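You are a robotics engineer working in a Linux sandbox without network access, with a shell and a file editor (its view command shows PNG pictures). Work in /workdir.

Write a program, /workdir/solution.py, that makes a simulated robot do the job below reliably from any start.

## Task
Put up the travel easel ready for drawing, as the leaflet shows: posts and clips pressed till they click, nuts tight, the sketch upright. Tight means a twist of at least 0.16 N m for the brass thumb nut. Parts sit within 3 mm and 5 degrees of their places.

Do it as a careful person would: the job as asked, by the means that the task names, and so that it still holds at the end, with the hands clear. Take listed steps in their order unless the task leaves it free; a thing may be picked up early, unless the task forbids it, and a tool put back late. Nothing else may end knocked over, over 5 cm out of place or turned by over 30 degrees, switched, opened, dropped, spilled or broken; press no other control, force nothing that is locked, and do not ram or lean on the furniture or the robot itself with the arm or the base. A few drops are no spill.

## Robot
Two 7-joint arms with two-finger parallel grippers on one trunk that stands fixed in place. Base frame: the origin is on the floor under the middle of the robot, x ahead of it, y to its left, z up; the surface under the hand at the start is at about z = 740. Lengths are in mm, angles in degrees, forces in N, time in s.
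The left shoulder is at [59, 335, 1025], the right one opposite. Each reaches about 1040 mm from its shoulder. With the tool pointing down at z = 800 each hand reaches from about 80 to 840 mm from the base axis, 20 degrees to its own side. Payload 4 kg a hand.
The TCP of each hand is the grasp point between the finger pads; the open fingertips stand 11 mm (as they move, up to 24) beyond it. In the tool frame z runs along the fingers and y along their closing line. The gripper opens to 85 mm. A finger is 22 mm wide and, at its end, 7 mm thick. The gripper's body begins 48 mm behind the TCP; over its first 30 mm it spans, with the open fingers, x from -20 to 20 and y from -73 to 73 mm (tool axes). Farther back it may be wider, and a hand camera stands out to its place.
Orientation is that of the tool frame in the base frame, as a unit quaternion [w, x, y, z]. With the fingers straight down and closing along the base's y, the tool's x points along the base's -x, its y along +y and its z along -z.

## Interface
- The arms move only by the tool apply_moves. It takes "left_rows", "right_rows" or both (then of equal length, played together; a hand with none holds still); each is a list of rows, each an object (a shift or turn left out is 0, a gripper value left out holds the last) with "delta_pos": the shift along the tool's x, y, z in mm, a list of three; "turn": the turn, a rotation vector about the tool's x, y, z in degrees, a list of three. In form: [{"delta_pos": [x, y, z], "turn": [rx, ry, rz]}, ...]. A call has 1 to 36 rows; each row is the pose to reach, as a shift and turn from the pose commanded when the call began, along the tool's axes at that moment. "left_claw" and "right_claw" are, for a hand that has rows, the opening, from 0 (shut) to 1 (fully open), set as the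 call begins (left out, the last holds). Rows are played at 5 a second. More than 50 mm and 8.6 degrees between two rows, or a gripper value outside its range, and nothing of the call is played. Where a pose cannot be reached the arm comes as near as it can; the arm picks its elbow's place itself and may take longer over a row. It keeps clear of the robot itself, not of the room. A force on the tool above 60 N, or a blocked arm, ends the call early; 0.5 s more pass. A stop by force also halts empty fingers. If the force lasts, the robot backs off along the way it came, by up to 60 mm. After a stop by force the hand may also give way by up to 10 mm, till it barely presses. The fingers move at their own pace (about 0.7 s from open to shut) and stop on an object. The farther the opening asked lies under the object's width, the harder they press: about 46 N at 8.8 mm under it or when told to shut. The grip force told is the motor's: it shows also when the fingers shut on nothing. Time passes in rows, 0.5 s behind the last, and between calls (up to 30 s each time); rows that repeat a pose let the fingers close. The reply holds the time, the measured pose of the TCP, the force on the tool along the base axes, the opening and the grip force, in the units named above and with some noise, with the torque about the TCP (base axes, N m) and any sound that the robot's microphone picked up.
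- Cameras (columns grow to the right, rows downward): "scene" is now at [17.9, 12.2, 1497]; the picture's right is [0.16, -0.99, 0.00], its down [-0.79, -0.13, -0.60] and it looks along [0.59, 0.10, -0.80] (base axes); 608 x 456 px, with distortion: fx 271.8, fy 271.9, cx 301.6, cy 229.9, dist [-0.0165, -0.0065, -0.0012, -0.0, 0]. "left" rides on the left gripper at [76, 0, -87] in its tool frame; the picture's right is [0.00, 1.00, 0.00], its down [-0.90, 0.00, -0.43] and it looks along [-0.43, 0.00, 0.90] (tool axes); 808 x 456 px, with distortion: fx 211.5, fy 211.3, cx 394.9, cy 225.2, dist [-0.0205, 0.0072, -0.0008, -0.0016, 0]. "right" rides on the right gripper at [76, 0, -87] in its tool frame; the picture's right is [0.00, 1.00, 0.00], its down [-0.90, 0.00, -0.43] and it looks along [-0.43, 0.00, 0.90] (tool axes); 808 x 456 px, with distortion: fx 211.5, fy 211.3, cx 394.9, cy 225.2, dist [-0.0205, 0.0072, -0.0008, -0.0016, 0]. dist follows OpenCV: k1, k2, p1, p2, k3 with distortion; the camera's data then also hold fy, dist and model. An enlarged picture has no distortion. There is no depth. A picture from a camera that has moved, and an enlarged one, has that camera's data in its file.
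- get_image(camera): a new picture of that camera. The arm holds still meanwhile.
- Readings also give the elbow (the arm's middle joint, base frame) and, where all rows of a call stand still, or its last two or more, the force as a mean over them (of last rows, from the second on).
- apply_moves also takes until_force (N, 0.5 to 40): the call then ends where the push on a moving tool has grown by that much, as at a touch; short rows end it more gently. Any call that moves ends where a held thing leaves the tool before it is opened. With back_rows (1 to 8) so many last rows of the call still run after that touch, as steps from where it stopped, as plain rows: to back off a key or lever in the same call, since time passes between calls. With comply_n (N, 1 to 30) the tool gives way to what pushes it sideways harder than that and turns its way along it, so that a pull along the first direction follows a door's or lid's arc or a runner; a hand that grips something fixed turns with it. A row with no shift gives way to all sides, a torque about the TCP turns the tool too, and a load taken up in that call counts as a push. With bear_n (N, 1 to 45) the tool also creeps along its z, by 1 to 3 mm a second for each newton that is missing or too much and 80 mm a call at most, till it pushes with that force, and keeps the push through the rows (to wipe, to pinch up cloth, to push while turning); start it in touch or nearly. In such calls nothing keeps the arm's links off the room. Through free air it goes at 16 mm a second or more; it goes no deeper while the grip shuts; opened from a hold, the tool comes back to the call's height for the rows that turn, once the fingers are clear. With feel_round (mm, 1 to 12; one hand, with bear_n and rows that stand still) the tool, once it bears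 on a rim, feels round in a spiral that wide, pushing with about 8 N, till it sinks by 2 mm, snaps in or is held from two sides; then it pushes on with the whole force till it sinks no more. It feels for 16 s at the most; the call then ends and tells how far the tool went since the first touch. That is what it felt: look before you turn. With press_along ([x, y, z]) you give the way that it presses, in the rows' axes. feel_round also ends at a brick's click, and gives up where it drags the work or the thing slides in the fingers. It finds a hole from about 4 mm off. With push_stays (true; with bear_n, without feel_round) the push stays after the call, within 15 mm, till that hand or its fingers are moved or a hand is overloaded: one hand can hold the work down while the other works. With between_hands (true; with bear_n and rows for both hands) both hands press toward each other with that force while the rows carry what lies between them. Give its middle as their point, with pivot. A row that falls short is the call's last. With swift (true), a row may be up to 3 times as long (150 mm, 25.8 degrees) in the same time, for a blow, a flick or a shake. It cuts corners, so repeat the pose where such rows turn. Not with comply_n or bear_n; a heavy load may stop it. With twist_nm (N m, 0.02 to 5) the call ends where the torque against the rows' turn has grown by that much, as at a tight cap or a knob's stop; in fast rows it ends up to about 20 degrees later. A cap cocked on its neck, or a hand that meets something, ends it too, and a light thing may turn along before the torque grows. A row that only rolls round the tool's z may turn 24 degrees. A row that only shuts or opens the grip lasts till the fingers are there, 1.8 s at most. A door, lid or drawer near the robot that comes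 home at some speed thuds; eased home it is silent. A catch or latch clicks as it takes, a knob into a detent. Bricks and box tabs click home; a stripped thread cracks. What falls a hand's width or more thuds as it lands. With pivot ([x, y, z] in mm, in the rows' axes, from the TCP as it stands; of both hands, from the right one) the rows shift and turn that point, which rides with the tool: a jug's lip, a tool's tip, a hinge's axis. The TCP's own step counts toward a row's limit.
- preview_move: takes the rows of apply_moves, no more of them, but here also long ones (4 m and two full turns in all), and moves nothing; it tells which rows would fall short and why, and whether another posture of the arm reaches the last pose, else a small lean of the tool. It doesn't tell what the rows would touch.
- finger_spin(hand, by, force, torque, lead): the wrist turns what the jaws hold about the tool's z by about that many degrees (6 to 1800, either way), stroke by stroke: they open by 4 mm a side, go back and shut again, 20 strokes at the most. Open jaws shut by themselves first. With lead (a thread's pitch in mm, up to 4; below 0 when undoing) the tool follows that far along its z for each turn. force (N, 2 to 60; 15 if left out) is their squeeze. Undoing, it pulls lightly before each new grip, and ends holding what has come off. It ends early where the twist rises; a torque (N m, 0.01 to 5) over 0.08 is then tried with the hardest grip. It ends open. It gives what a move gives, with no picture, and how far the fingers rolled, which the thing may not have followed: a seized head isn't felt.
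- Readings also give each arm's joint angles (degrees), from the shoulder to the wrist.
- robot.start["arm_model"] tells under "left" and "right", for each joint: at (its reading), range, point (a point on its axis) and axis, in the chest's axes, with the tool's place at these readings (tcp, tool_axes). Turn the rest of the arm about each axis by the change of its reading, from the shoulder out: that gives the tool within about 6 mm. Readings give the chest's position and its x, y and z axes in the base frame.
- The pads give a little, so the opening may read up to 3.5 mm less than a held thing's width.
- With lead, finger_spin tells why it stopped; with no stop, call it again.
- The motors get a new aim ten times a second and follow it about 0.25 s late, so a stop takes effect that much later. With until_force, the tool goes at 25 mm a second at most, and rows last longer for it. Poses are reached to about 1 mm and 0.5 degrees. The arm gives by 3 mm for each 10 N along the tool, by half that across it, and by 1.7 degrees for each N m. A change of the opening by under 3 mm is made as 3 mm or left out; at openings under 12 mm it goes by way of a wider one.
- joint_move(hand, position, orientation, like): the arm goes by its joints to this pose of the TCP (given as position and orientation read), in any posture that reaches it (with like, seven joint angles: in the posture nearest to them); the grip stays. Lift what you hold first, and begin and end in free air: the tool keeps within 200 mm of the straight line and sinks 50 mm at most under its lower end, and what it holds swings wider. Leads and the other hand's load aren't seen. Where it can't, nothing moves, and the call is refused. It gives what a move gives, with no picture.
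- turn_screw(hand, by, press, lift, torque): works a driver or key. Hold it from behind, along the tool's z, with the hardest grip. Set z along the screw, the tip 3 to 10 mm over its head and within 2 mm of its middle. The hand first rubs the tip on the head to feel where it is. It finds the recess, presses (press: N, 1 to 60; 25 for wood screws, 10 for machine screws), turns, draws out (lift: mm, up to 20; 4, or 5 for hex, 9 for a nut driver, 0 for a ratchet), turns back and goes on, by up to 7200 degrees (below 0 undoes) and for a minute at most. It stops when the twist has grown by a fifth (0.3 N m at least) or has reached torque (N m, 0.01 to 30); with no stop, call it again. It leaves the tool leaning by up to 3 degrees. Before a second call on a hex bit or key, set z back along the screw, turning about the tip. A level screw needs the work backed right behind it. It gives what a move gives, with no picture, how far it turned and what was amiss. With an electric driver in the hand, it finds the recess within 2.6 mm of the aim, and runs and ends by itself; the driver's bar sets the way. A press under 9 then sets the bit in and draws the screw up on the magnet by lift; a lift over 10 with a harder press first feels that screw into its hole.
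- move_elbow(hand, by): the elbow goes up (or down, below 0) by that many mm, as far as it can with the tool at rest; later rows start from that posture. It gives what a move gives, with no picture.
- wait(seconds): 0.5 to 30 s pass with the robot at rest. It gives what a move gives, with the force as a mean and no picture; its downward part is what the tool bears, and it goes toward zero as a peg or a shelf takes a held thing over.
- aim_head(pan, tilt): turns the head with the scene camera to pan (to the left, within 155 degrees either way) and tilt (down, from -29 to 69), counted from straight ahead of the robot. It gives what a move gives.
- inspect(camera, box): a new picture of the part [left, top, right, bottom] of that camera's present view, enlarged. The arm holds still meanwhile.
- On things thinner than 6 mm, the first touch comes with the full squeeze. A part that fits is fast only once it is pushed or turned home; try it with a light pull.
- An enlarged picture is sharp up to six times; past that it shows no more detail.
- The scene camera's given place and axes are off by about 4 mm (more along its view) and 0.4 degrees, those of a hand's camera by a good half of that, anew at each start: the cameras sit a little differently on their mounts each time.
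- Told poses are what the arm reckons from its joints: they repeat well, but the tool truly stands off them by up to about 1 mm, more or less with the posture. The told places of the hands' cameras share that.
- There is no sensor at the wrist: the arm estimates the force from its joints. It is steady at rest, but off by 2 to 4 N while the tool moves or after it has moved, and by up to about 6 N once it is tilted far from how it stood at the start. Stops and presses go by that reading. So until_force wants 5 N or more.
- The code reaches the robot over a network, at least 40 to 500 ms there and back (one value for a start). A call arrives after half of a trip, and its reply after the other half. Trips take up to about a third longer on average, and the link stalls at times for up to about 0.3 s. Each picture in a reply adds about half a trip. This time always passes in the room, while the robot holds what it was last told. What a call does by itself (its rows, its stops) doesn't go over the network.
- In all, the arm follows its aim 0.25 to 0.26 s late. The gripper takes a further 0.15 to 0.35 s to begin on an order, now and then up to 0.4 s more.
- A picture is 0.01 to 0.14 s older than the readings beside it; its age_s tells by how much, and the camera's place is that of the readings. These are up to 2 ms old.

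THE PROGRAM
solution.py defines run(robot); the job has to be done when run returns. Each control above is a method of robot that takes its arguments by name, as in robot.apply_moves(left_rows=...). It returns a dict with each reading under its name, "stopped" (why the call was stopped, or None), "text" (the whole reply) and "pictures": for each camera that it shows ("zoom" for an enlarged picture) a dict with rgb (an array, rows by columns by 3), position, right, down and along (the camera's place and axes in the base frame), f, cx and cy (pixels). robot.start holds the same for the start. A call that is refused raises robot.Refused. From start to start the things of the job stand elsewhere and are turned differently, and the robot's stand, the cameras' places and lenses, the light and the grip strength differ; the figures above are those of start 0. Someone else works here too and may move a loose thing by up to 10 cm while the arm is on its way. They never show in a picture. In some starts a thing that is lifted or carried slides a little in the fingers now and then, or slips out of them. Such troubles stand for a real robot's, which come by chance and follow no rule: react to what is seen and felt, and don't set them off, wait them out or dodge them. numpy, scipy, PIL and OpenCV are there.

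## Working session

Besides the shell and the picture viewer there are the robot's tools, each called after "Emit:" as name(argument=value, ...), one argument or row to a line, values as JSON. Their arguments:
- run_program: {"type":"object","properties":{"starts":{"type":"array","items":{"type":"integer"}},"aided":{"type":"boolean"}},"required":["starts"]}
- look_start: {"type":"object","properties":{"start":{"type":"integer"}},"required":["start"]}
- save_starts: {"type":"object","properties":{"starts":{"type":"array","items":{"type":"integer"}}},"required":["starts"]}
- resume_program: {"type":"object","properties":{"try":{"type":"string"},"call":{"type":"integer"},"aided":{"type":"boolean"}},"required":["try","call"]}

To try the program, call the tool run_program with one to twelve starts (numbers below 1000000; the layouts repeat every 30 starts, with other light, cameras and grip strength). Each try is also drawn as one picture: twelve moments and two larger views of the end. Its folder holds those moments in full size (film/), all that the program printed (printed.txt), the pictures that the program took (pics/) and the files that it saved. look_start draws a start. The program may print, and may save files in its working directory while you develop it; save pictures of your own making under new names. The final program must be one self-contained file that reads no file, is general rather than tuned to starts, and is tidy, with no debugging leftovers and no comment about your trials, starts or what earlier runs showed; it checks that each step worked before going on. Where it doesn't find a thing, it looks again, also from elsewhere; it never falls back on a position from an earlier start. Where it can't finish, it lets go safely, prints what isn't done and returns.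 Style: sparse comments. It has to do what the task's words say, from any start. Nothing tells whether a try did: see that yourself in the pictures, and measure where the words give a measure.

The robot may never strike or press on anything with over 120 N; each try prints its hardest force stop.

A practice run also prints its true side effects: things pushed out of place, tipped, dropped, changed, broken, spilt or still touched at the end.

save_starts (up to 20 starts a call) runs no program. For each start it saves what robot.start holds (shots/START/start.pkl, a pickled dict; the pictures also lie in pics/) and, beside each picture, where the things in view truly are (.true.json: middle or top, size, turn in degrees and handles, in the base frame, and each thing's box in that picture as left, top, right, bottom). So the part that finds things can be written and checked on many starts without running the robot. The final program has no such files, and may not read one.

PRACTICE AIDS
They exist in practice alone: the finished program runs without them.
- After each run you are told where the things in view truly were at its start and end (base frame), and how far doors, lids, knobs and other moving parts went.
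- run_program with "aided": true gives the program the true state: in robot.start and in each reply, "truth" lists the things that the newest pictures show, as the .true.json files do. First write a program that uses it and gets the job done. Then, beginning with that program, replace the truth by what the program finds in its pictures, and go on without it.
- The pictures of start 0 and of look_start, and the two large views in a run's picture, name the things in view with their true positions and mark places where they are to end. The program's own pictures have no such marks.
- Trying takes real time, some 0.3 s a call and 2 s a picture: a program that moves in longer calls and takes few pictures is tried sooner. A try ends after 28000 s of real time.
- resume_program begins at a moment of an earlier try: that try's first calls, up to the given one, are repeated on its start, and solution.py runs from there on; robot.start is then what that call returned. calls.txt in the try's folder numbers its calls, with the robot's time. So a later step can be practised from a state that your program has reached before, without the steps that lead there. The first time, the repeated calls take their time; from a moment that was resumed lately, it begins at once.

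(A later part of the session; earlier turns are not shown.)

```bash
cd /workdir/dev; ls; wc -l [a-j]_*.py; cat h_job.py
```

```text
a_geom.py
alike.py
b_models.py
build.py
c_vision.py
checks.py
clips.py
d_search.py
dry.py
dry30.py
e_robot.py
ed.py
f_table.py
g_plan.py
h_job.py
i_steps.py
k1.py
lab.py
lg.sh
lg2.sh
m1.py
m2.py
m3.py
m4.py
m5.py
m6.py
margin.py
mc.py
mem.py
metro.py
mont.py
ortho.py
p1.py
p2.py
p3.py
plib.py
probe_lib.py
s1.py
sabotage.py
slips.py
st1.py
st2.py
st3.py
st4.py
st5.py
st6.py
st7.py
st8.py
t1.py
t2.py
t3.py
t4.py
t5.py
t6.py
t7.py
t8.py
t9.py
tools.py
truth.py
ver.py
z_trace.py
   240 a_geom.py
   247 b_models.py
   259 c_vision.py
    78 d_search.py
   195 e_robot.py
   271 f_table.py
   161 g_plan.py
   330 h_job.py
   267 i_steps.py
  2048 total


# ---------------------------------------------------------------- handling

class Worker:
    """Finds parts, takes them and sets them down."""

    def __init__(self, robot):
        self.rig = Rig(robot)
        self.hands = [Hand(self.rig, name) for name in ('left', 'right')]
        self.table = Table()
        self.easel = self.table.easel
        self.head_error, self.sightings = np.eye(4), []
        self.part, self.failed, self.tried = None, [], None

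    def glide(self, hand, goal, width=None):
        """Goes to a pose over everything on the table; false if the arm would not follow."""
        around = Surroundings(self.table, hand.thing)
        floor = 180 if self.easel.pose is None else 0
        for path in itertools.islice(ways(hand, goal, around, max(width or 0, hand.width), floor), 0, 5, 2):
            if hand.reaches(path):
                hand.follow(path, width)
                return True
        return False

    def send_home(self, hand):
        home, width = (moved(hand.home, Z * 110), None) if hand.thing else (hand.home, 85)
        if hand.flipped or not self.glide(hand, home, width):
            hand.line(hand.within_reach(moved(hand.pose, Z * max(home[2, 3] - hand.pose[2, 3], 1))), width)
            if not (hand.untangle(home) or self.glide(hand, home)):
                raise Trouble(f'the {hand.name} hand has no way back')
        if hand.drifted(25):
            hand.untangle(home)

    def travel(self, hand, goal, width=None):
        if not self.glide(hand, goal, width):
            self.send_home(hand)
            if not self.glide(hand, goal, width):
                raise Trouble(f'the {hand.name} hand has no way there')

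    def park(self, but=None):
        for hand in self.hands:
            if apart(hand.pose, hand.home)[0] > 15 and (hand is not but or hand.drifted(50)):
                self.send_home(hand)

    def overview(self):
        self.park()
        self.rig.call('aim_head', pan=4, tilt=53)
        picture = stitch([self.rig.enlarge('scene', (u, v), 3) for v in (150, 295) for u in (108, 304, 500)])
        return View(picture, camera_pose(picture) @ self.head_error, self.rig.greys['scene'])

    def choices(self, tools, width, spare):
        """The tool poses that leave room round the hand, as (cost, hand, pose), the easiest first."""
        around = Surroundings(self.table, self.part)
        options = [(cost, hand, T) for hand in self.hands for cost, T in zip(pose_cost(hand, tools, Z), tools)]
        for cost, hand, T in sorted(options, key=lambda option: option[0]):
            if np.isfinite(cost) and around.room(gripper(width), T) > spare:
                yield cost, hand, T

    def reach_for(self, tools, width, spare, hover=HOVER):
        """Takes the hand that suits best to just before one of the tool poses."""
        for _, hand, T in self.choices(np.array(tools), width, spare):
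            self.park(but=hand)
            self.travel(hand, T @ shift(z=-hover), 85)
            return hand, T
        raise Trouble('neither hand reaches there')

    def hover(self, spot, distance=330):
        """Takes the hand that can best look down on a spot there."""
        tools = []
        for yaw, lean in itertools.product(yaws(12), (15, 30, 45)):
            T = yaw @ turn(Y, lean) @ DOWN
            eye = T @ MOUNT
            tools.append(moved(T, spot - eye[:3, 3] - distance * (eye[:3, 2] + 0.15 * eye[:3, 1])))
        return self.reach_for(tools, 85, 25, 0)[0]

    def correct_head(self, view, rough):
        """Finds how the head's camera sits from its sightings, and shifts what only it has seen."""
        rays, points = map(np.array, zip(*self.sightings))
        told = view.place @ inv(self.head_error)

        def misses(error):
            seen = carry(inv(told @ pose(error[:3], error[3:])), points)
            return np.r_[np.cross(seen, rays).ravel() / 1.2, error / (4, 4, 6, 0.4, 0.4, 0.4)]

        error = least_squares(misses, np.zeros(6), loss='soft_l1').x
        self.head_error = pose(error[:3], error[3:])
        view.place = told @ self.head_error
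        for thing in self.table.known():
            if thing in rough:
                ray, offset = view.place[:3, :3] @ rough[thing], view.place[:3, 3] - thing.middle
                thing.pose = moved(thing.pose, offset - ray * offset[2] / ray[2])

    def confirm(self, view, finds):
        """Looks from above at what the head has found."""
        rough = {thing: unit(carry(inv(view.place), thing.middle)) for thing in finds}
        while things := [thing for thing in self.table.known() if thing in rough and thing.kind not in FITTINGS]:
            near = np.array([thing.middle for thing in things if np.linalg.norm(thing.middle - things[0].middle) < 240])
            spot = (near.min(0) + near.max(0) + 2 * things[0].middle) / 4
            try:
                hand = self.hover(spot)
            except Trouble:
                del rough[things[0]]
                continue
            close = hand.look(spot + square(150, 0))
            for thing in things:
                if thing.pose is not None and (thing is things[0] or self.table.shows(close, thing)):
                    ray = rough.pop(thing)
                    if not self.table.measure(thing, hand.look(thing.corners(40)) if thing.upset else close):
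                        self.table.find(thing.carrier or thing, close, np.add.outer(spot[:2], (-170, 170)))
                    elif not thing.upset:
                        self.sightings.append((ray, thing.middle))
                        self.correct_head(view, rough)

    def survey(self):
        """Looks from the head for what has moved or is missing."""
        view = self.overview()
        self.table.review(view)
        for _ in range(4):
            known = self.table.known()
            self.table.find_lost(view)
            if not self.table.known(*known):
                break
            self.confirm(view, self.table.known(*known))

    def find_lost(self, kind=None):
        """Finds what is missing, if need be by searching from above."""
        self.survey()
        spots = [carry(thing.last, thing.shape.middle)[:2] for thing in self.table.lacks() if thing.last is not None]
        for spot in spots + list(itertools.product((660, 360), (-420, -140, 140, 420))):
            if self.table.lacks():
                with contextlib.suppress(Trouble):
                    view = self.hover(np.r_[spot, TABLE]).look(np.r_[spot, TABLE] + square(150, 0))
                    self.table.find_lost(view, np.add.outer(spot, (-170, 170)))
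        for thing in self.table.lacks(kind or 'base'):
            raise Trouble(f'the {thing.kind} is not to be seen')

    def take_stock(self):
        for hand in self.hands:
            if not (hand.calibrate() or hand.calibrate()):
                hand.mount = MOUNT
        self.find_lost()

    def stops(self, thing, seat, spacing):
        """Where a thing may be set down: its seat, a free socket, or the table."""
        E = self.easel.pose
        stops = [(E @ seat.release @ same, E[:3, :3] @ seat.out * (seat.depth + GAP), 0, seat.turned(same))
                 for same in SAME.get(seat.kind, [np.eye(4)])]
        if 'post' in seat.kind:
            for socket in self.free_sockets(thing):
                for yaw in yaws(4):
                    loose = Seat(None, seat.kind, socket.place @ yaw @ shift(z=3), socket.depth - 3)
                    stops.append((E @ loose.place, Z * (loose.depth + GAP), 2.5, loose))
        rests = [rest for rest in thing.shape.rests
                 if steady(thing.kind, rest) or thing.upset and angle(rest[2, :3], thing.pose[2, :3]) < 3]
        spots = self.table.free_spots(thing.shape.radius, spacing, 50000 // spacing ** 2)
        for spot, yaw, rest in itertools.product(spots, yaws(12), rests):
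            stops.append((shift(*spot) @ yaw @ rest, Z * GAP, 3.5, None))
        return stops

    def free_sockets(self, thing):
        taken = [place for _, place in self.table.members[1:]]
        taken += [inv(self.easel.pose) @ other.pose for other in self.table.known(thing, self.easel)]
        return [seat for seat in POSTS if all(apart(seat.place, place)[0] > 20 for place in taken)]

    def plan(self, things, seat):
        """The best plan for any of the things; the table is searched more closely for room if need be."""
        for spacing in (70, 35):
            plan = min((Plan(self.hands, self.table, thing, self.stops(thing, seat, spacing), self.failed)
                        for thing in things), key=lambda plan: plan.cost)
            if plan.legs:
                break
        return plan

    def bring(self, seat, chosen=None):
        """Takes a part in a grip that suits its seat; gives the hand and the seat, turned to suit the grip."""
        for _ in range(10):
            plan = self.plan([chosen] if chosen else [thing for thing in self.table.known() if thing.kind == seat.kind], seat)
            chosen = plan.thing
            if not plan.legs:
                if chosen.upset or lies(chosen.shape, chosen.pose):
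                    self.drag(chosen)
                self.table.forget(chosen)
                raise Trouble(f'the {seat.kind} could not be gripped where it lay')
            start, stop, hand, grip = plan.legs[0]
            hand = self.hands[hand]
            self.tried = hand, plan.grips.poses[grip]
            if not self.take(hand, chosen, plan.stops[start][0], plan.grips.poses[grip], plan.grips.widths[grip]):
                continue
            T, _, toll, target = plan.stops[stop]
            if toll == 0:
                return hand, target
            if target:
                self.insert(hand, target)
            else:
                self.lay_down(hand, T)
            self.let_go(hand, lying=target is None)
        raise Trouble(f'the {seat.kind} does not keep still')

    def drag(self, thing):
        """Presses on a part with the shut fingers and draws it into the open, or over from its side."""
        around, cloud, options = Surroundings(self.table, thing), thing.cloud(), []
        top = cloud[np.argmax(cloud[:, 2] - 0.3 * np.linalg.norm((cloud - thing.middle)[:, :2], axis=1))]
        for way in (yaw[:3, 0] * length for yaw in yaws(16) for length in (30, 70)):
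            gaps = [gap(thing.shape, moved(thing.pose, way * t), around.all) for t in np.linspace(0, 1, 9)]
            if min(gaps) > min(gaps[0], 3) - 1:
                astray = np.linalg.norm((top + way)[:2] - (480, 0))
                options.append((0.15 * astray + 20 * unit(way) @ thing.pose[:3, 2] - gaps[-1], way))
        tools = np.array([shift(*top + 5 * Z) @ yaw @ turn(Y, lean) @ DOWN @ shift(z=-fingertip(0))
                          for yaw in yaws(12) for lean in (0, -15, 15, -30, 30)])
        options.sort(key=lambda option: option[0])
        for (_, way), (_, hand, T) in itertools.product(options, self.choices(tools, 0, 1)):
            path = np.array([moved(T, way * t - 5 * Z) for t in (0, 0.5, 1)])
            if np.isfinite(pose_cost(hand, path, Z)).all() and min(around.room(gripper(0), at) for at in path) > 2:
                self.park(but=hand)
                self.travel(hand, T @ shift(z=-HOVER), 0)
                hand.line(T @ shift(z=-8))
                hand.feel(moved(T, -8 * Z), 6)
                hand.press(-Z, 7)
                hand.move(blend(hand.pose, moved(hand.pose, way), 4), until_force=16)
                thing.pose = moved(thing.pose, way)
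                return hand.withdraw()

    def take(self, hand, thing, planned, grip, width):
        """Looks at a thing once more and lifts it; false if it lies otherwise than was planned for."""
        self.park(but=hand)
        around, above = Surroundings(self.table, thing), planned @ grip @ shift(z=-HOVER)
        self.travel(hand, above, around.opening(above, width))
        if not self.table.measure(thing, hand.look(thing.corners(16))):
            raise Trouble(f'the {thing.kind} is not where it was')
        found = likest(thing.kind, thing.pose, planned)
        T = found @ grip
        if max(apart(found, planned)) > 12 or np.isinf(around.grip_cost(T, width) + hand.strain(T)):
            return False
        hand.line(T @ shift(z=-32), width + SPARE, step=12)
        deeper = 1.5 * (1 + thing.upset) if thing.kind == 'pencil' else 0
        if hand.feel(T @ shift(z=deeper), 9) < 2.5 + deeper:
            hand.jaws(width - 4 if thing.kind in GENTLE else 0)
        if abs(hand.width - width + 1) > 3.5:
            hand.jaws(max(hand.width, width) + SPARE)
            hand.withdraw()
            self.table.forget(thing)
            raise Trouble(f'the {thing.kind} did not come between the fingers')
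        hand.thing, hand.held = thing, inv(hand.pose) @ found
        hand.held[1, 3] -= carry(hand.held, grip[:3, 3])[1]
        thing.last, thing.pose, thing.carrier = found, None, None
        hand.line(hand.within_reach(moved(hand.pose, Z * 35)), step=9)
        return True

    def measure_load(self, hand, view):
        """Finds how the part sits in the hand; false if the view does not show it."""
        thing, tool = hand.thing, hand.pose
        fit = wide_fit(thing.shape, tool @ hand.held, view, self.table.others(),
                       (1.2, 0.4, 1.2, 0.4, 0.8, 0.4), (9, 0, 9, 0, 15, 0), tool)
        if fit.support > 0.5:
            hand.held = inv(tool) @ fit.pose
        return fit.support > PLAIN.get(thing.kind, 0.5)

    def measure_easel(self, view, near, loads=()):
        easel = self.easel
        fit = wide_fit(easel.shape, laid(SHAPES['base'], easel.pose), view, self.table.others(easel) + list(loads),
                       (3, 3, 0.6, 0.2, 0.2, 0.5), (12, 12, 0, 0, 0, 2), shift(*near))
        if fit.support < 0.5:
            self.table.forget(easel)
            raise Trouble('the easel is not where it was')
        easel.pose = fit.pose

    def aim(self, hand, seat):
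        """Measures the part in the hand and the easel beside it; gives the tool's pose that seats the part."""
        thing, home = hand.thing, self.easel.pose @ seat.release
        corners = np.vstack([carry(T, thing.shape.corners) for T in (home, hand.pose @ hand.held)])
        view = hand.look((corners[:, None] + box((-25, 25), (-25, 25), (0,))).reshape(-1, 3))
        if not self.measure_load(hand, view) and not self.failed:
            raise Trouble(f'the {thing.kind} is not in the hand as it was taken')
        self.measure_easel(view, home[:3, 3], [(thing.shape, hand.pose @ hand.held)])
        return self.easel.pose @ seat.release @ inv(hand.held)

    def offer(self, hand, seat):
        """Holds the part just off its seat; gives the tool's pose that seats it, and the way out."""
        tool, out = self.easel.pose @ seat.release @ inv(hand.held), self.easel.pose[:3, :3] @ seat.out
        for _ in range(3):
            above = moved(tool, out * (seat.depth + GAP))
            if max(apart(hand.pose, above)) > 25:
                self.travel(hand, above)
            else:
                hand.line(above)
            tool = self.aim(hand, seat)
            if max(apart(moved(tool, out * (seat.depth + GAP)), hand.pose)) < 4:
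                break
        return tool, out

    def insert(self, hand, seat):
        """Guides the part into its seat. It never feels round on the studs, which would tip the arms."""
        past = 2 if seat.name else 0
        for nudge in (0 * X, Y, -Y, X, -X):
            tool, out = self.offer(hand, seat)
            tool = moved(tool, (self.easel.pose @ seat.place)[:3, :3] @ nudge * 1.2)
            hand.line(moved(tool, out * (seat.depth + 4)))
            left = hand.feel(moved(tool, -out * past), 8, slow=10) - past
            if left > SEATED and seat.kind not in SLIDING:
                left -= hand.press(-out, 9, feel_round=4)
                hand.press(-out, 1.5)
            if left < SLIDING.get(seat.kind, SEATED):
                return
            hand.line(moved(hand.pose, out * (seat.depth + 5 - left)), step=6)
        raise Trouble(f'the {seat.kind} does not go in')

    def lay_down(self, hand, T, height=GAP):
        thing = hand.thing
        self.travel(hand, moved(T, Z * height) @ inv(hand.held))
        self.measure_load(hand, hand.look(carry(hand.pose @ hand.held, thing.shape.corners * 1.6)))
        hand.line(moved(T, Z * (height - 6)) @ inv(hand.held))
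        hand.feel(moved(T, -Z * 1.5) @ inv(hand.held), 6)

    def let_go(self, hand, lying=False):
        thing, T = hand.thing, hand.pose @ hand.held
        hand.jaws(hand.width + SPARE)
        thing.pose, hand.thing = laid(thing.shape, T) if lying else T, None
        thing.upset &= lying
        hand.withdraw()

    def empty_hands(self):
        """Puts back what a hand still holds."""
        for hand in self.hands:
            if hand.thing and hand.width < 3:
                hand.thing = None
            if hand.thing:
                self.lay_down(hand, hand.thing.last, 35)
                self.let_go(hand, lies(hand.thing.shape, hand.thing.last))
                self.part = None
```

```bash
cd /workdir/dev; cat i_steps.py
```

```text
# ---------------------------------------------------------------- the leaflet's steps

SIDES = (('left', -1), ('right', 1))
PENCIL = LEDGE @ shift(0, -13.2, LEDGE_THICK + 3.5)
STANDING, LADDER_WIDTH = 53.0, 60.0
STARTED, IN_PLACE = 14.0, 2.7


def leaning(kind, place, slant):
    """A sheet that stands against the ledge, raised by slant from its place."""
    return place @ shift(y=SHAPES[kind].corners[:, 2].max() * np.sin(np.radians(slant))) @ turn(X, slant)


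def sheet_seat(kind, place):
    length = SHAPES[kind].corners[:, 1].max()
    upright = shift(*carry(place, (0, length, 0))) @ shift(0, -LADDER_WIDTH / 2, 12 - length) @ UPRIGHT
    return Seat(f'the {kind}', kind, place, 16, Z, leaning(kind, place @ shift(y=0.9), STANDING), upright)


STEPS = [
    *POSTS,
    Seat('the rail', 'rail', shift(0, POST_Y, DECK + COLLAR), TALL_RISE + 11 - COLLAR),
    *(Seat(f'the {side} arm', 'arm', RAMP @ shift(x * POST_X), 10) for side, x in SIDES),
    Seat('the ledge', 'ledge', LEDGE, 29, None, STUDS),
    *(Seat(f'the {side} nut', 'nut', STUDS @ shift(x * POST_X, 0, LEDGE_THICK), 5, None,
           STUDS @ shift(x * POST_X, 0, LEDGE_THICK + 6)) for side, x in SIDES),
    sheet_seat('board', FACE),
    sheet_seat('pad', FACE @ shift(z=6)),
    *(Seat(f'the {side} clip', 'clip', FACE @ shift(x * NOTCH_X, NOTCH_Y, 7.7), 24, FACE[:3, 1],
           FACE @ shift(x * NOTCH_X, NOTCH_Y + 9.5, 7.7)) for side, x in SIDES),
    Seat('the eraser', 'eraser', shift(177, -15, DECK - 12), 12),
    Seat('the bottle', 'bottle', shift(177, -66, DECK - 14), 14),
    Seat('the pencil', 'pencil', PENCIL, 0, Z, shift(*PENCIL[:3, 3] + 9 * Z)),
]


def prods(face, depth, leans):
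    """Poses of the shut fingers whose side, depth from their tips, lies on a face; its y leads inward."""
    return np.array([face @ turn(Y, side) @ turn(X, lean) @ shift(y=-11) @ turn(Z, yaw) @ DOWN
                     @ shift(z=depth - fingertip(0))
                     for side, lean, yaw in itertools.product((0, -15, 15, -30, 30), leans, (-90, 90))])


class Builder(Worker):
    """Fits the parts to the easel. A fit_ method lets the part go in its seat, a fasten_ one makes it fast."""

    catches = 0

    @property
    def fast(self):
        return self.part.kind in SHEETS or self.rig.catches > self.catches

    def press_home(self, hand, way, forces):
        """Pushes harder and harder till the part clicks or something gives way."""
        for force in forces:
            if self.fast or hand.press(way, force) > 9 and force > forces[0]:
                break
        hand.press(way, 1.5)

    def tighten(self, hand):
        for _ in range(4):
            if self.rig.call('finger_spin', hand=hand.name, by=1800, lead=1, torque=0.22)['stopped']:
                break

    def fit_plain(self, hand, seat):
        self.insert(hand, seat)
        self.let_go(hand)

    def fit_post(self, hand, seat):
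        self.insert(hand, seat)
        self.press_home(hand, -Z, (17, 24, 30))
        self.let_go(hand)

    def fasten_post(self, seat):
        """Presses on the post's peg with the shut fingers."""
        home = self.easel.pose @ seat.place
        peg = shift(*carry(home, max(self.part.shape.corners, key=lambda corner: corner[2])))
        hand, T = self.reach_for([peg @ yaw @ turn(Y, lean) @ DOWN @ shift(z=-fingertip(0))
                                  for yaw in yaws(12) for lean in (0, -12, 12)], 0, 1)
        hand.line(moved(T, 15 * Z), 0)
        if hand.feel(moved(T, -7 * Z), 7) > 1:
            self.press_home(hand, -Z, (25, 35, 45))
        hand.withdraw()
        hand.jaws(85)
        return hand

    def fit_nut(self, hand, seat):
        """Sets the nut on its stud, and turns it at once if it sits true in the hand."""
        self.insert(hand, seat)
        if angle(hand.held[:3, 2], -Z) < 2 and np.hypot(*hand.held[:2, 3]) < 1:
            self.tighten(hand)
        self.let_go(hand)

    def fasten_nut(self, seat):
        """Grips the nut where it stands on its stud and turns it on."""
        holds, home = GRIPS['nut'], self.easel.pose @ seat.place
        width = round(holds.widths[0] + SPARE)
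        nut = home @ shift(z=np.clip(carry(inv(home), self.part.pose[:3, 3])[2], 0, 7))
        hand, T = self.reach_for(nut @ holds.poses[(holds.leans == 0) & ~holds.makeshift], width, 1.5)
        hand.line(T @ shift(z=-25), width)
        hand.feel(T, 9)
        self.tighten(hand)
        hand.withdraw()
        return hand

    def fit_sheet(self, hand, seat):
        """Stands the sheet against the ledge and lowers it as it leans on the rear finger."""
        self.insert(hand, seat)
        E, length = self.easel.pose, hand.thing.shape.corners[:, 1].max()
        start = inv(E) @ hand.pose
        rear = int(start[1, 1] < 0)
        finger = gripper(round(LADDER_WIDTH)).solids[1 - rear]
        tops = [carry(leaning(seat.kind, seat.place, slant), (0, length, 0)) for slant in np.linspace(STANDING, 0, 19)]
        tops += [tops[-1] + Y * back for back in (2, 4)]
        overlap = tops[0][2] - carry(start, finger)[:, 2].min()
        upright, poses = swing(start[:3, 1] * (1 - 2 * rear), Y), []
        for k, top in enumerate(tops[3:], 1):
            T = shift(*start[:3, 3]) @ pose(rotvec=upright * min(k / 6, 1)) @ shift(*-start[:3, 3]) @ start
            T = moved(T, Z * (top[2] - np.interp(k, (0, 8), (overlap, 13)) - carry(T, finger)[:, 2].min()))
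            T = moved(T, Y * (LADDER_WIDTH * (rear - 0.5) + carry(inv(T), top)[1]) / T[1, 1])
            if seat.kind == 'pad':
                T = moved(T, Z * max(1.5 - carry(inv(seat.place) @ T, finger)[:, 2].min(), 0) / FACE[2, 2])
            poses.append(E @ T)
        hand.jaws(22)
        hand.thing.pose, hand.thing = E @ seat.place, None
        hand.follow(poses, LADDER_WIDTH)
        hand.withdraw()

    def fasten_sheet(self, seat):
        """Nudges the sheet into its place with the shut fingers."""
        home, shape = self.easel.pose @ seat.place, self.part.shape
        off = carry(inv(home), self.part.middle) - shape.middle
        right, top, thick = shape.corners.max(0)
        way, x, y = (X * np.sign(off[0]), right, 0.4 * top) if abs(off[0]) > off[1] else (Y, 0, top)
        edge = home @ shift(x * way[0], y, thick - 2 + max(off[2], 0)) @ turn(Z, heading(way) + 90)
        back = home[:3, :3] @ way * (off @ way + 6)
        hand, T = self.reach_for(prods(moved(edge, back), 5, (0,))[:6], 0, 0.5)
        hand.line(T @ shift(z=-25), 0)
        hand.feel(T, 8)
        hand.feel(moved(hand.pose, -back), 9)
        hand.line(moved(hand.pose, unit(back) * 4))
        hand.withdraw()
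        hand.jaws(85)
        return hand

    fit_board = fit_pad = fit_sheet
    fasten_board = fasten_pad = fasten_sheet

    def fit_clip(self, hand, seat):
        """Slides the clip on far enough for it to hold by itself."""
        for _ in range(3):
            tool, out = self.offer(hand, seat)
            hand.line(moved(tool, out * (seat.depth - 4)))
            if hand.feel(tool, 8, slow=10) > 2:
                hand.feel(tool, 8, slow=10)
            if (hand.pose - self.aim(hand, seat))[:3, 3] @ out < SEATED:
                return self.let_go(hand)
            hand.line(moved(hand.pose, out * seat.depth), step=6)
        raise Trouble('the clip does not go on')

    def fasten_clip(self, seat):
        """One hand pushes on the clip's spine while the other stands against the ledge below it."""
        E, x = self.easel.pose, seat.place[0, 3]
        out = E[:3, :3] @ seat.out
        spine = E @ FACE @ shift(x, NOTCH_Y + 1.6, 5.5) @ turn(Z, 180)
        pushes = list(self.choices(prods(spine @ shift(y=-12), 5, (0, 15, 30)), 0, 1))
        stands = list(self.choices(prods(E @ LEDGE @ shift(x, -23.5, 25), 16, (0, -12, -25)), 0, 0))
        pairs = [(a + b + 3 * ramp(gap(gripper(0), A, carry(B, gripper(0).skin(20)[:, :3])), 40, 15), first, A, second, B)
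                 for (a, first, A), (b, second, B) in itertools.product(pushes, stands) if first is not second]
        if not pairs:
            raise Trouble('the hands cannot both reach the easel')
        _, pusher, push, holder, stand = min(pairs, key=lambda pair: pair[0])
        self.park(but=pusher)
        self.travel(pusher, moved(push, out * 6) @ shift(z=-35), 0)
        self.travel(holder, moved(stand, -out * 6) @ shift(z=-35), 0)
        holder.line(moved(stand, -out * 6), step=10)
        holder.line(moved(stand, out * 2.5))
        pusher.line(moved(push, out * 6), step=10)
        pusher.feel(moved(push, -out * 14), 7)
        self.press_home(pusher, -out, (14, 22, 30, 38, 45))
        for hand, away in ((pusher, out), (holder, -out)):
            hand.line(moved(hand.pose, away * 8))
            hand.withdraw()
        self.park(but=pusher)
        pusher.jaws(85)
        return pusher

    def fit_pencil(self, hand, seat):
        tool, out = self.offer(hand, seat)
        hand.feel(tool, 7)
        self.let_go(hand)

    def check(self, seat, hand=None):
        """Looks at the part in its seat; gives how far it is off, in mm or in steps of 1.6 degrees."""
        thing = self.part
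        thing.pose = self.easel.pose @ seat.place
        hand = hand or self.hover(thing.middle, 180 + thing.shape.radius)
        view = hand.look(thing.corners(max(30, 90 - thing.shape.radius)))
        self.measure_easel(view, thing.middle)
        home, others = self.easel.pose @ seat.place, self.table.others(thing)
        axes, give = home @ shift(*thing.shape.middle), (2, 2, 2, 1.5, 1.5, 1.5)
        fit, least = Fit(thing.shape, home, view, others, give, axes), 0
        if not fit.good or fit.support < 0.85 and thing.kind in (*SHEETS, 'clip', 'pencil'):
            fit = wide_fit(thing.shape, home, view, others, give, (9, 13, 7, 0, 0, 6), axes)
            least = 0 if thing.kind in SHEETS else 0.72
        if not fit.good or fit.support < PLAIN.get(thing.kind, least):
            thing.pose = None
            return np.inf
        thing.pose = fit.pose
        off, ray = carry(fit.pose, thing.shape.middle) - axes[:3, 3], unit(axes[:3, 3] - view.place[:3, 3])
        return max(np.linalg.norm(off - 0.5 * ray * (off @ ray)), apart(home, fit.pose)[1] / 1.6)

    def distance(self, seat):
        return min(apart(hand.pose, self.easel.pose @ seat.place)[0] for hand in self.hands)

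    def attempt(self, seat, again):
        """Goes on with a step from where it stands."""
        kind = seat.kind.split()[-1]
        fit, fasten = getattr(self, 'fit_' + kind, self.fit_plain), getattr(self, 'fasten_' + kind, None)
        self.empty_hands()
        if self.easel.pose is None:
            self.find_lost()
        if self.part and self.part.pose is None and self.distance(seat) > 110 + self.part.shape.radius:
            self.part = None
        off = self.check(seat) if self.part else np.inf
        if off > (STARTED if fasten else IN_PLACE):
            self.part = self.part if np.isfinite(off) else None
            if again and not self.part or self.table.lacks(seat.kind):
                self.find_lost(seat.kind)
            hand, chosen = self.bring(seat, self.part)
            self.part, self.catches = hand.thing, self.rig.catches
            fit(hand, chosen)
            off = self.check(seat, hand)
        leeway = 1.8 if seat.kind in SHEETS and not again else IN_PLACE
        if fasten and off < STARTED and (off > leeway or not self.fast):
            off = self.check(seat, fasten(seat))
        if off > IN_PLACE or fasten and not self.fast:
            raise Trouble('it is not in its place' if off > IN_PLACE else 'it is not fast')
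        aside = carry(inv(self.easel.pose @ seat.place), self.part.middle)[0]
        self.table.attach(self.part, seat.place @ shift(aside if seat.kind in (*SHEETS, 'ledge') else 0))

    def put(self, seat):
        """Does one step of the leaflet; false if it could not be done."""
        self.part, self.failed, self.table.blanks = None, [], []
        for again in range(8):
            self.tried = None
            try:
                self.attempt(seat, again)
                return True
            except Exception as trouble:
                print(f'{seat.name}: {trouble}')
                self.failed += [self.tried] if self.tried else []
        return False


def run(robot):
    builder = Builder(robot)
        builder.take_stock()
    done = list(itertools.takewhile(builder.put, STEPS))
    for tidy in (builder.empty_hands, builder.park):
            tidy()
    missing = ', '.join(seat.name for seat in STEPS[len(done):])
    print(f'Not done: {missing}.' if missing else 'The easel is ready.')
```

```bash
cd /workdir/dev; cat e_robot.py g_plan.py
```

```text
# ---------------------------------------------------------------- the arms

UPPER_ARM, FOREARM, WRIST = 420.8, 314.3, 309.5
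DOWN = turn(Y, 180)
HOVER = 70.0


class Rig:
    """The robot's calls and its latest readings. Catches are clicks heard and nuts come tight."""

    def __init__(self, robot):
        self.robot, self.last = robot, robot.start
        self.lenses = robot.start['pictures']
        self.greys = {name: table_grey(picture) for name, picture in self.lenses.items()}
        self.catches = 0

    def call(self, method, **arguments):
        try:
            reply = getattr(self.robot, method)(**arguments)
        except self.robot.Refused as refusal:
            raise Trouble(f'{method} was refused: {refusal}')
        if 'left_position' in reply:
            self.last = reply
        self.catches += bool(re.search(r'heard.*(snap|click)|rose to the torque', reply['text']))
        return reply

    def enlarge(self, camera, middle, zoom):
        size = np.array(self.lenses[camera]['rgb'].shape[1::-1])
        half = size / 2 / np.clip(zoom, 1.01, 6)
        middle = np.clip(middle, half, size - half)
        corners = np.r_[middle - half, middle + half].round().astype(int)
        return self.call('inspect', camera=camera, box=corners.tolist())['pictures']['zoom']


class Hand:
    def __init__(self, rig, name):
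        self.rig, self.name = rig, name
        self.side = 1 if name == 'left' else -1
        self.shoulder = np.add(rig.last['chest position'], (59, 335.3 * self.side, 0))
        self.home = pose((400, 570 * self.side, 1030), Z * (180 + 9 * self.side)) @ DOWN
        self.mount = MOUNT
        self.thing = self.held = None
        self.idle_force = np.zeros(3)

    def reading(self, name):
        return self.rig.last[f'{self.name}_{name}']

    @property
    def pose(self):
        w, x, y, z = self.reading('orientation')
        return pose(self.reading('position'), Rotation.from_quat([x, y, z, w]).as_rotvec(degrees=True))

    @property
    def width(self):
        return self.reading('width')

    def posture(self, T):
        """Stretch of the arm, lean of the upper arm, bend of the wrist and roll of the last joint."""
        z = T[..., :3, 2]
        line = T[..., :3, 3] - WRIST * z - self.shoulder
        stretch, way = np.linalg.norm(line, axis=-1, keepdims=True), unit(line)
        along = (UPPER_ARM ** 2 - FOREARM ** 2 + stretch ** 2) / (2 * stretch)
        elbow = way * along + unit(Z - way * way[..., 2:]) * np.sqrt(np.maximum(UPPER_ARM ** 2 - along ** 2, 0))
        axis = np.cross(line - elbow, z)
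        roll = np.degrees(np.arctan2((axis * T[..., :3, 0]).sum(-1), -(axis * T[..., :3, 1]).sum(-1)))
        return stretch[..., 0], angle(way, Z) - angle(way, elbow), angle(line - elbow, z), -roll * self.side

    def strain(self, T):
        """A cost that grows toward the limits of the arm and of the room, and is infinite beyond them."""
        stretch, lean, bend, roll = self.posture(T)
        wrist = T[..., :3, 3] - WRIST * T[..., :3, 2]
        aside = np.abs(wrist[..., 1])
        trunk = np.hypot(np.maximum(wrist[..., 0], 0), np.maximum(aside - 330, 0))
        other = np.hypot(wrist[..., 0] - 120, wrist[..., 1] + self.shoulder[1])
        shares = np.array([ramp(stretch, 680, 727), ramp(stretch, 380, 290), ramp(lean, 18, 3), ramp(bend, 95, 112),
                           0.7 * ramp(bend, 25, 5), ramp(np.abs(roll), 120, 165),
                           ramp(trunk, 260, 125), ramp(aside, 610, 690), 0.9 * ramp(other, 200, 90)])
        return np.where(shares.max(0) < 1, 2 * (shares ** 2).sum(0), np.inf)

    def within_reach(self, T, lean=3):
        """The pose, shifted level till the arm is neither stretched nor its upper half near upright."""
        line = T[:3, 3] - WRIST * T[:3, 2] - self.shoulder
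        out, elbow = np.hypot(*line[:2]), carry(turn(Y, lean), Z * UPPER_ARM)
        near, far, beyond = np.sqrt(np.maximum(np.square([290, 727, FOREARM]) - (line[2] - [0, 0, elbow[2]]) ** 2, 0))
        return moved(T, np.r_[line[:2], 0] * (np.clip(out, max(near, elbow[0] + beyond), far) / out - 1))

    @property
    def flipped(self):
        """Whether the shoulder or the wrist is bent the other way than usual."""
        joints = self.reading('joint angles')
        return joints[1] < 3 or abs(joints[4]) > 120 or joints[5] < -15

    def drifted(self, limit):
        """Whether the arm has left its usual posture, with the elbow up, by more than this angle."""
        return self.flipped or abs(self.reading('joint angles')[2]) > limit

    def rows(self, poses):
        rows, back, last = [], inv(self.pose), np.zeros(3)
        for T in poses:
            short = rotvec(back @ T)
            last = min(short, short - 360 * unit(short), key=lambda way: np.linalg.norm(way - last))
            rows.append({'delta_pos': (back @ T)[:3, 3].tolist(), 'turn': last.tolist()})
        return rows

    def reaches(self, poses):
        rows = self.rows(poses[::-(len(poses) // 36 + 1)][::-1])
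        return 'short' not in self.rig.call('preview_move', **{f'{self.name}_rows': rows})['text']

    def move(self, poses, width=None, **how):
        """One call through the poses."""
        if width is not None:
            how[f'{self.name}_claw'] = float(np.clip(width / 85, 0, 1))
        reply = self.rig.call('apply_moves', **{f'{self.name}_rows': self.rows(poses)}, **how)
        if self.thing and 'left the tool' in reply['text']:
            lost, self.thing = self.thing, None
            lost.upset = True
            if lies(lost.shape, lost.last):
                lost.last = laid(lost.shape, self.pose @ self.held)
            raise Trouble(f'the {lost.kind} slipped out')
        return reply

    def follow(self, poses, width=None):
        """Goes through the poses in free air."""
        for start in range(0, len(poses), 20):
            part = poses[start:start + 20]
            stopped = self.move(part + part[-1:], width)['stopped']
            if not stopped and 2.5 < apart(self.pose, part[-1])[0] < 30:
                stopped = self.move(blend(self.pose, part[-1], 10) + part[-1:])['stopped']
            self.idle_force = np.array(self.reading('wrist_force'))
            distance, twist = apart(self.pose, part[-1])
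            if stopped or distance > 8 or twist > 4:
                raise Trouble(f'the {self.name} hand stopped short: {stopped}')

    def line(self, T, width=None, step=30):
        self.follow(blend(self.pose, T, step), width)

    def feel(self, T, force, slow=0):
        """Goes straight to T, slowly at both ends, or till it meets this force; gives what is left."""
        start = self.pose
        length = np.linalg.norm(T[:3, 3] - start[:3, 3])
        marks = [0]
        while marks[-1] < length:
            gentle = marks[-1] < slow or marks[-1] > length - 10
            marks.append(min(marks[-1] + (1.5 if gentle else max(4, length / 18)), length))
        poses = []
        for mark in marks[1:] + marks[-1:]:
            poses.append(start @ pose(rotvec=rotvec(inv(start) @ T) * min(mark / 8, mark / length + 0.5, 1)))
            poses[-1][:3, 3] += (T[:3, 3] - start[:3, 3]) * mark / length
        self.move(poses, until_force=force)
        return (T[:3, 3] - self.pose[:3, 3]) @ unit(T[:3, 3] - start[:3, 3])

    def press(self, way, force, **how):
        """Pushes one way with this force and keeps the push; gives how far the hand went."""
        start = self.pose
        self.move([start] * 6, bear_n=float(np.clip(force - self.idle_force @ way, 1, 45)),
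                  press_along=(way @ start[:3, :3]).tolist(), **how)
        return (self.pose - start)[:3, 3] @ way

    def withdraw(self):
        self.line(self.within_reach(self.pose @ shift(z=-HOVER)), step=15)

    def untangle(self, T):
        """Goes to a pose by the joints, into the usual posture; false if there is no such way."""
        x, y, z, w = Rotation.from_matrix(T[:3, :3]).as_quat()
        with contextlib.suppress(Trouble):
            self.rig.call('joint_move', hand=self.name, position=T[:3, 3].tolist(), orientation=[w, x, y, z],
                          like=[-35, 20, 0, 88, 0, 72, 26])
        return apart(self.pose, T)[0] < 15

    def jaws(self, width):
        return self.move([self.pose], width)

    def look(self, points):
        """An enlarged picture of the points."""
        place, lens = self.pose @ self.mount, self.rig.lenses[self.name]
        size = np.array(lens['rgb'].shape[1::-1])
        seen = carry(inv(place), points)
        uv = np.clip(lens['f'] * seen[:, :2] / np.maximum(seen[:, 2:], 1) + (lens['cx'], lens['cy']), 0, size)
        picture = self.rig.enlarge(self.name, (uv.min(0) + uv.max(0)) / 2, (size / (np.ptp(uv, axis=0) + 16)).min())
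        view = View(picture, place, self.rig.greys[self.name])
        view.blockers = [(gripper(round(self.width), False), self.pose, 1.5)]
        return view

    def calibrate(self):
        """Finds how the camera sits on the hand from the open fingers in its picture."""
        pads = open_pads()
        view = self.look(carry(self.pose, np.vstack([pads.corners, pads.corners + 15 * Z])))
        view.place, view.blockers, T = MOUNT, [], np.eye(4)
        for reach in (7, 1.5):
            fit = Fit(pads, T, view, give=(4, 4, 4, 0.25, 0.25, 0.25), axes=MOUNT, reach=reach)
            T = fit.pose
        self.mount = inv(T) @ MOUNT
        return fit.support > 0.7


# ---------------------------------------------------------------- choosing grips and ways

GAP, SEATED = 14.0, 2.8
# These parts slide home by themselves when they are let go this far short of their seats.
SLIDING = {'ledge': 20.0, 'nut': SEATED, 'board': 8.0, 'pad': 8.0}


class Seat:
    """A place for a part on the easel.

    The part goes in by depth, against the direction out, and is let go at the pose release.
    Where the hand has more to do after that, it must also reach its grip on the pose sequel.
    """

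    def __init__(self, name, kind, place, depth, out=None, release=None, sequel=None):
        self.name, self.kind, self.place, self.depth, self.sequel = name, kind, place, depth, sequel
        self.out = place[:3, 2] if out is None else out
        self.release = place if release is None else release

    def turned(self, T):
        return Seat(self.name, self.kind, self.place @ T, self.depth, self.out, self.release @ T, self.sequel)


POSTS = [Seat(f'the {side} {kind}', kind, shift(x, y, DECK), 16)
         for kind, y in (('tall post', POST_Y), ('short post', -POST_Y))
         for side, x in (('left', -POST_X), ('right', POST_X))]


def steady(kind, rest):
    """Whether a part may be left lying so between two grips."""
    up = rest[2, :3]
    if 'post' in kind:
        return abs(up[2]) < 0.5
    if kind == 'clip':
        return abs(up[0]) < 0.5 and up[1] > -0.5
    return up[2] > 0.99 and kind not in SHEETS or kind == 'nut' and up[0] > 0.94


class Surroundings:
    """The room that a hand has while it handles a thing."""

    def __init__(self, table, thing=None):
        sure = [other for other in table.known(thing) if other is table.easel or thing and other is thing.carrier]
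        self.sure, self.rough = (np.vstack([np.zeros((1, 3))] + [other.cloud() for other in group])
                                 for group in (sure, table.known(thing, *sure)))
        self.all = np.vstack([self.sure, self.rough])

    def room(self, shape, T):
        return min(gap(shape, T, self.all), headroom(shape, T))

    def opening(self, T, width):
        """How far the hand opens at T: fully, for the camera's sake, if there is room."""
        return 85 if self.room(gripper(85), T) > 10 else width + SPARE

    def grip_cost(self, T, width):
        """What it costs to close on something at T; infinite where the hand would hit something."""
        shape = gripper(round(width + SPARE))
        T = T @ shift(z=fingertip(width) - fingertip(width + SPARE))
        if headroom(shape, T) < 1.2 or gap(shape, T, self.sure) < 0.8:
            return np.inf
        above = T @ shift(z=-HOVER)
        near = min(gap(shape, T, self.rough), self.room(shape, above))
        return np.inf if near < 1.5 else 5 * ramp(near, 10, 1.5) ** 2 + 3 * (self.opening(above, width) < 85)


def pose_cost(hand, T, lift):
    """What the arm's reach and the camera's view cost at tool poses, hovering and lifted too."""
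    lifted = T.copy()
    lifted[..., :3, 3] += lift
    strain = np.maximum.reduce([hand.strain(T), hand.strain(T @ shift(z=-HOVER)), hand.strain(lifted)])
    tilt, slant = angle(T[..., :3, 2], -Z), angle(T[..., :3, :3] @ MOUNT[:3, 2], -Z)
    return np.where(tilt > 66, np.inf, strain + (tilt / 55) ** 2 + 2.5 * ramp(slant, 45, 80) ** 2)


class Plan:
    """The cheapest chain of grips that takes a thing to a goal, set down on the way if need be.

    Stops are (pose, lift, toll, seat); the starts have an infinite toll, the goals have none. Room is
    checked only for the grips that a chain uses, and the search is repeated till a whole chain has passed.
    """

    def __init__(self, hands, table, thing, stops, failed):
        self.thing, self.grips = thing, GRIPS[thing.kind]
        self.around = Surroundings(table, thing)
        twins = TWINS[thing.kind] if thing.upset and thing.kind in TWINS else [np.eye(4)]
        self.stops = [(thing.pose @ twin, Z * 35, np.inf, None) for twin in twins] + stops
        self.tolls = np.array([toll for _, _, toll, _ in self.stops])
        self.costs = np.full((len(self.stops), len(hands), len(self.grips.poses)), np.inf, np.float32)
        sights = inv(self.grips.poses @ MOUNT)[:, 1:3] @ np.c_[thing.shape.corners, np.ones(len(thing.shape.corners))].T
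        for costs, (T, lift, toll, seat) in zip(self.costs, self.stops):
            tools = T @ self.grips.poses
            free = headroom(gripper(round(self.grips.widths.max())), tools) > 1.2
            free &= ~self.grips.makeshift | (seat is None)
            if thing.kind == 'nut' and toll == 0:
                free &= self.grips.leans == 0
            for k, hand in enumerate(hands):
                costs[k, free] = pose_cost(hand, tools[free], lift)
                if seat and seat.sequel is not None:
                    costs[k] += hand.strain(table.easel.pose @ seat.sequel @ self.grips.poses)
        for hand, grip in failed:
            self.costs[:, hands.index(hand)] += 1.5 * (np.abs(self.grips.poses - grip)[:, :3, :3].max((1, 2)) < 0.1)
        self.costs += self.grips.costs / 2 + 0.8 * (sights.sum(1).min(1) < 0)
        self.checked = set()
        self.cost, self.legs = self.cheapest()
        while not all([self.passes(stop, grip) for *ends, _, grip in self.legs for stop in ends]):
            self.cost, self.legs = self.cheapest()

    def cheapest(self):
        costs = self.costs.reshape(len(self.stops), -1)
        to_go, rounds = np.where(self.tolls == 0, 0, np.inf), []
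        for _ in range(4):
            setting = costs + np.float32(to_go + self.tolls)[:, None]
            taking = costs + setting.min(0)
            rounds.append((taking, setting))
            to_go = np.where(self.tolls == 0, 0, taking.min(1))
        stop, legs = to_go[np.isinf(self.tolls)].argmin(), []
        cost = to_go[stop]
        while self.tolls[stop] > 0 and np.isfinite(cost):
            taking, setting = rounds.pop()
            option = taking[stop].argmin()
            legs.append((stop, setting[:, option].argmin(), *divmod(option, len(self.grips.poses))))
            stop = legs[-1][1]
        return cost, legs

    def room_cost(self, stop, grip):
        return self.around.grip_cost(self.stops[stop][0] @ self.grips.poses[grip], self.grips.widths[grip])

    def passes(self, stop, grip):
        """Whether a grip has all the room it wants; if not, the stop's grips are costed for room, once."""
        T, _, toll, seat = self.stops[stop]
        if seat is None and np.isfinite(toll) and gap(self.thing.shape, T, self.around.all) < 20:
            self.costs[stop] = np.inf
        elif stop in self.checked or self.room_cost(stop, grip) == 0:
            return True
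        self.checked.add(stop)
        for other in np.flatnonzero(np.isfinite(self.costs[stop]).any(0)):
            self.costs[stop, :, other] += self.room_cost(stop, other)
        return False


def ways(hand, goal, around, width, floor):
    """Paths to a goal that keep the hand and its load clear and above a floor, the lowest first."""
    start, shapes = hand.pose, [(gripper(round(width)), np.eye(4))]
    if hand.thing:
        shapes.append((hand.thing.shape, hand.held))
    for level in np.arange(min(start[2, 3], goal[2, 3]), 1200, 22):
        up, over = (hand.within_reach(moved(T, Z * max(level - T[2, 3], 0))) for T in (start, goal))
        options = []
        for laps in (0, 1, -1):
            across = [hand.within_reach(T, 14) for T in blend(up, over, 40, laps=laps)[:-1]] + [over]
            rolls = np.unwrap(hand.posture(np.array([start] + across))[3], period=360)
            rolls += 360 * round((hand.reading('joint angles')[6] - rolls[0]) / 360)
            options.append((abs(rolls[-1]), across))
        across = min(options, key=lambda option: option[0])[1]
        checks = [T for A, B in zip([up] + across, across) for T in blend(A, B, 22, 5)]
        if all(headroom(shape, T @ held) > floor and around.room(shape, T @ held) > 18
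               for T in checks for shape, held in shapes):
            yield [T for A, B in zip([start, up] + across, [up] + across + [goal]) for T in blend(A, B, 42, 8.3)
                   if max(apart(A, B)) > 0.3] + [goal]
```

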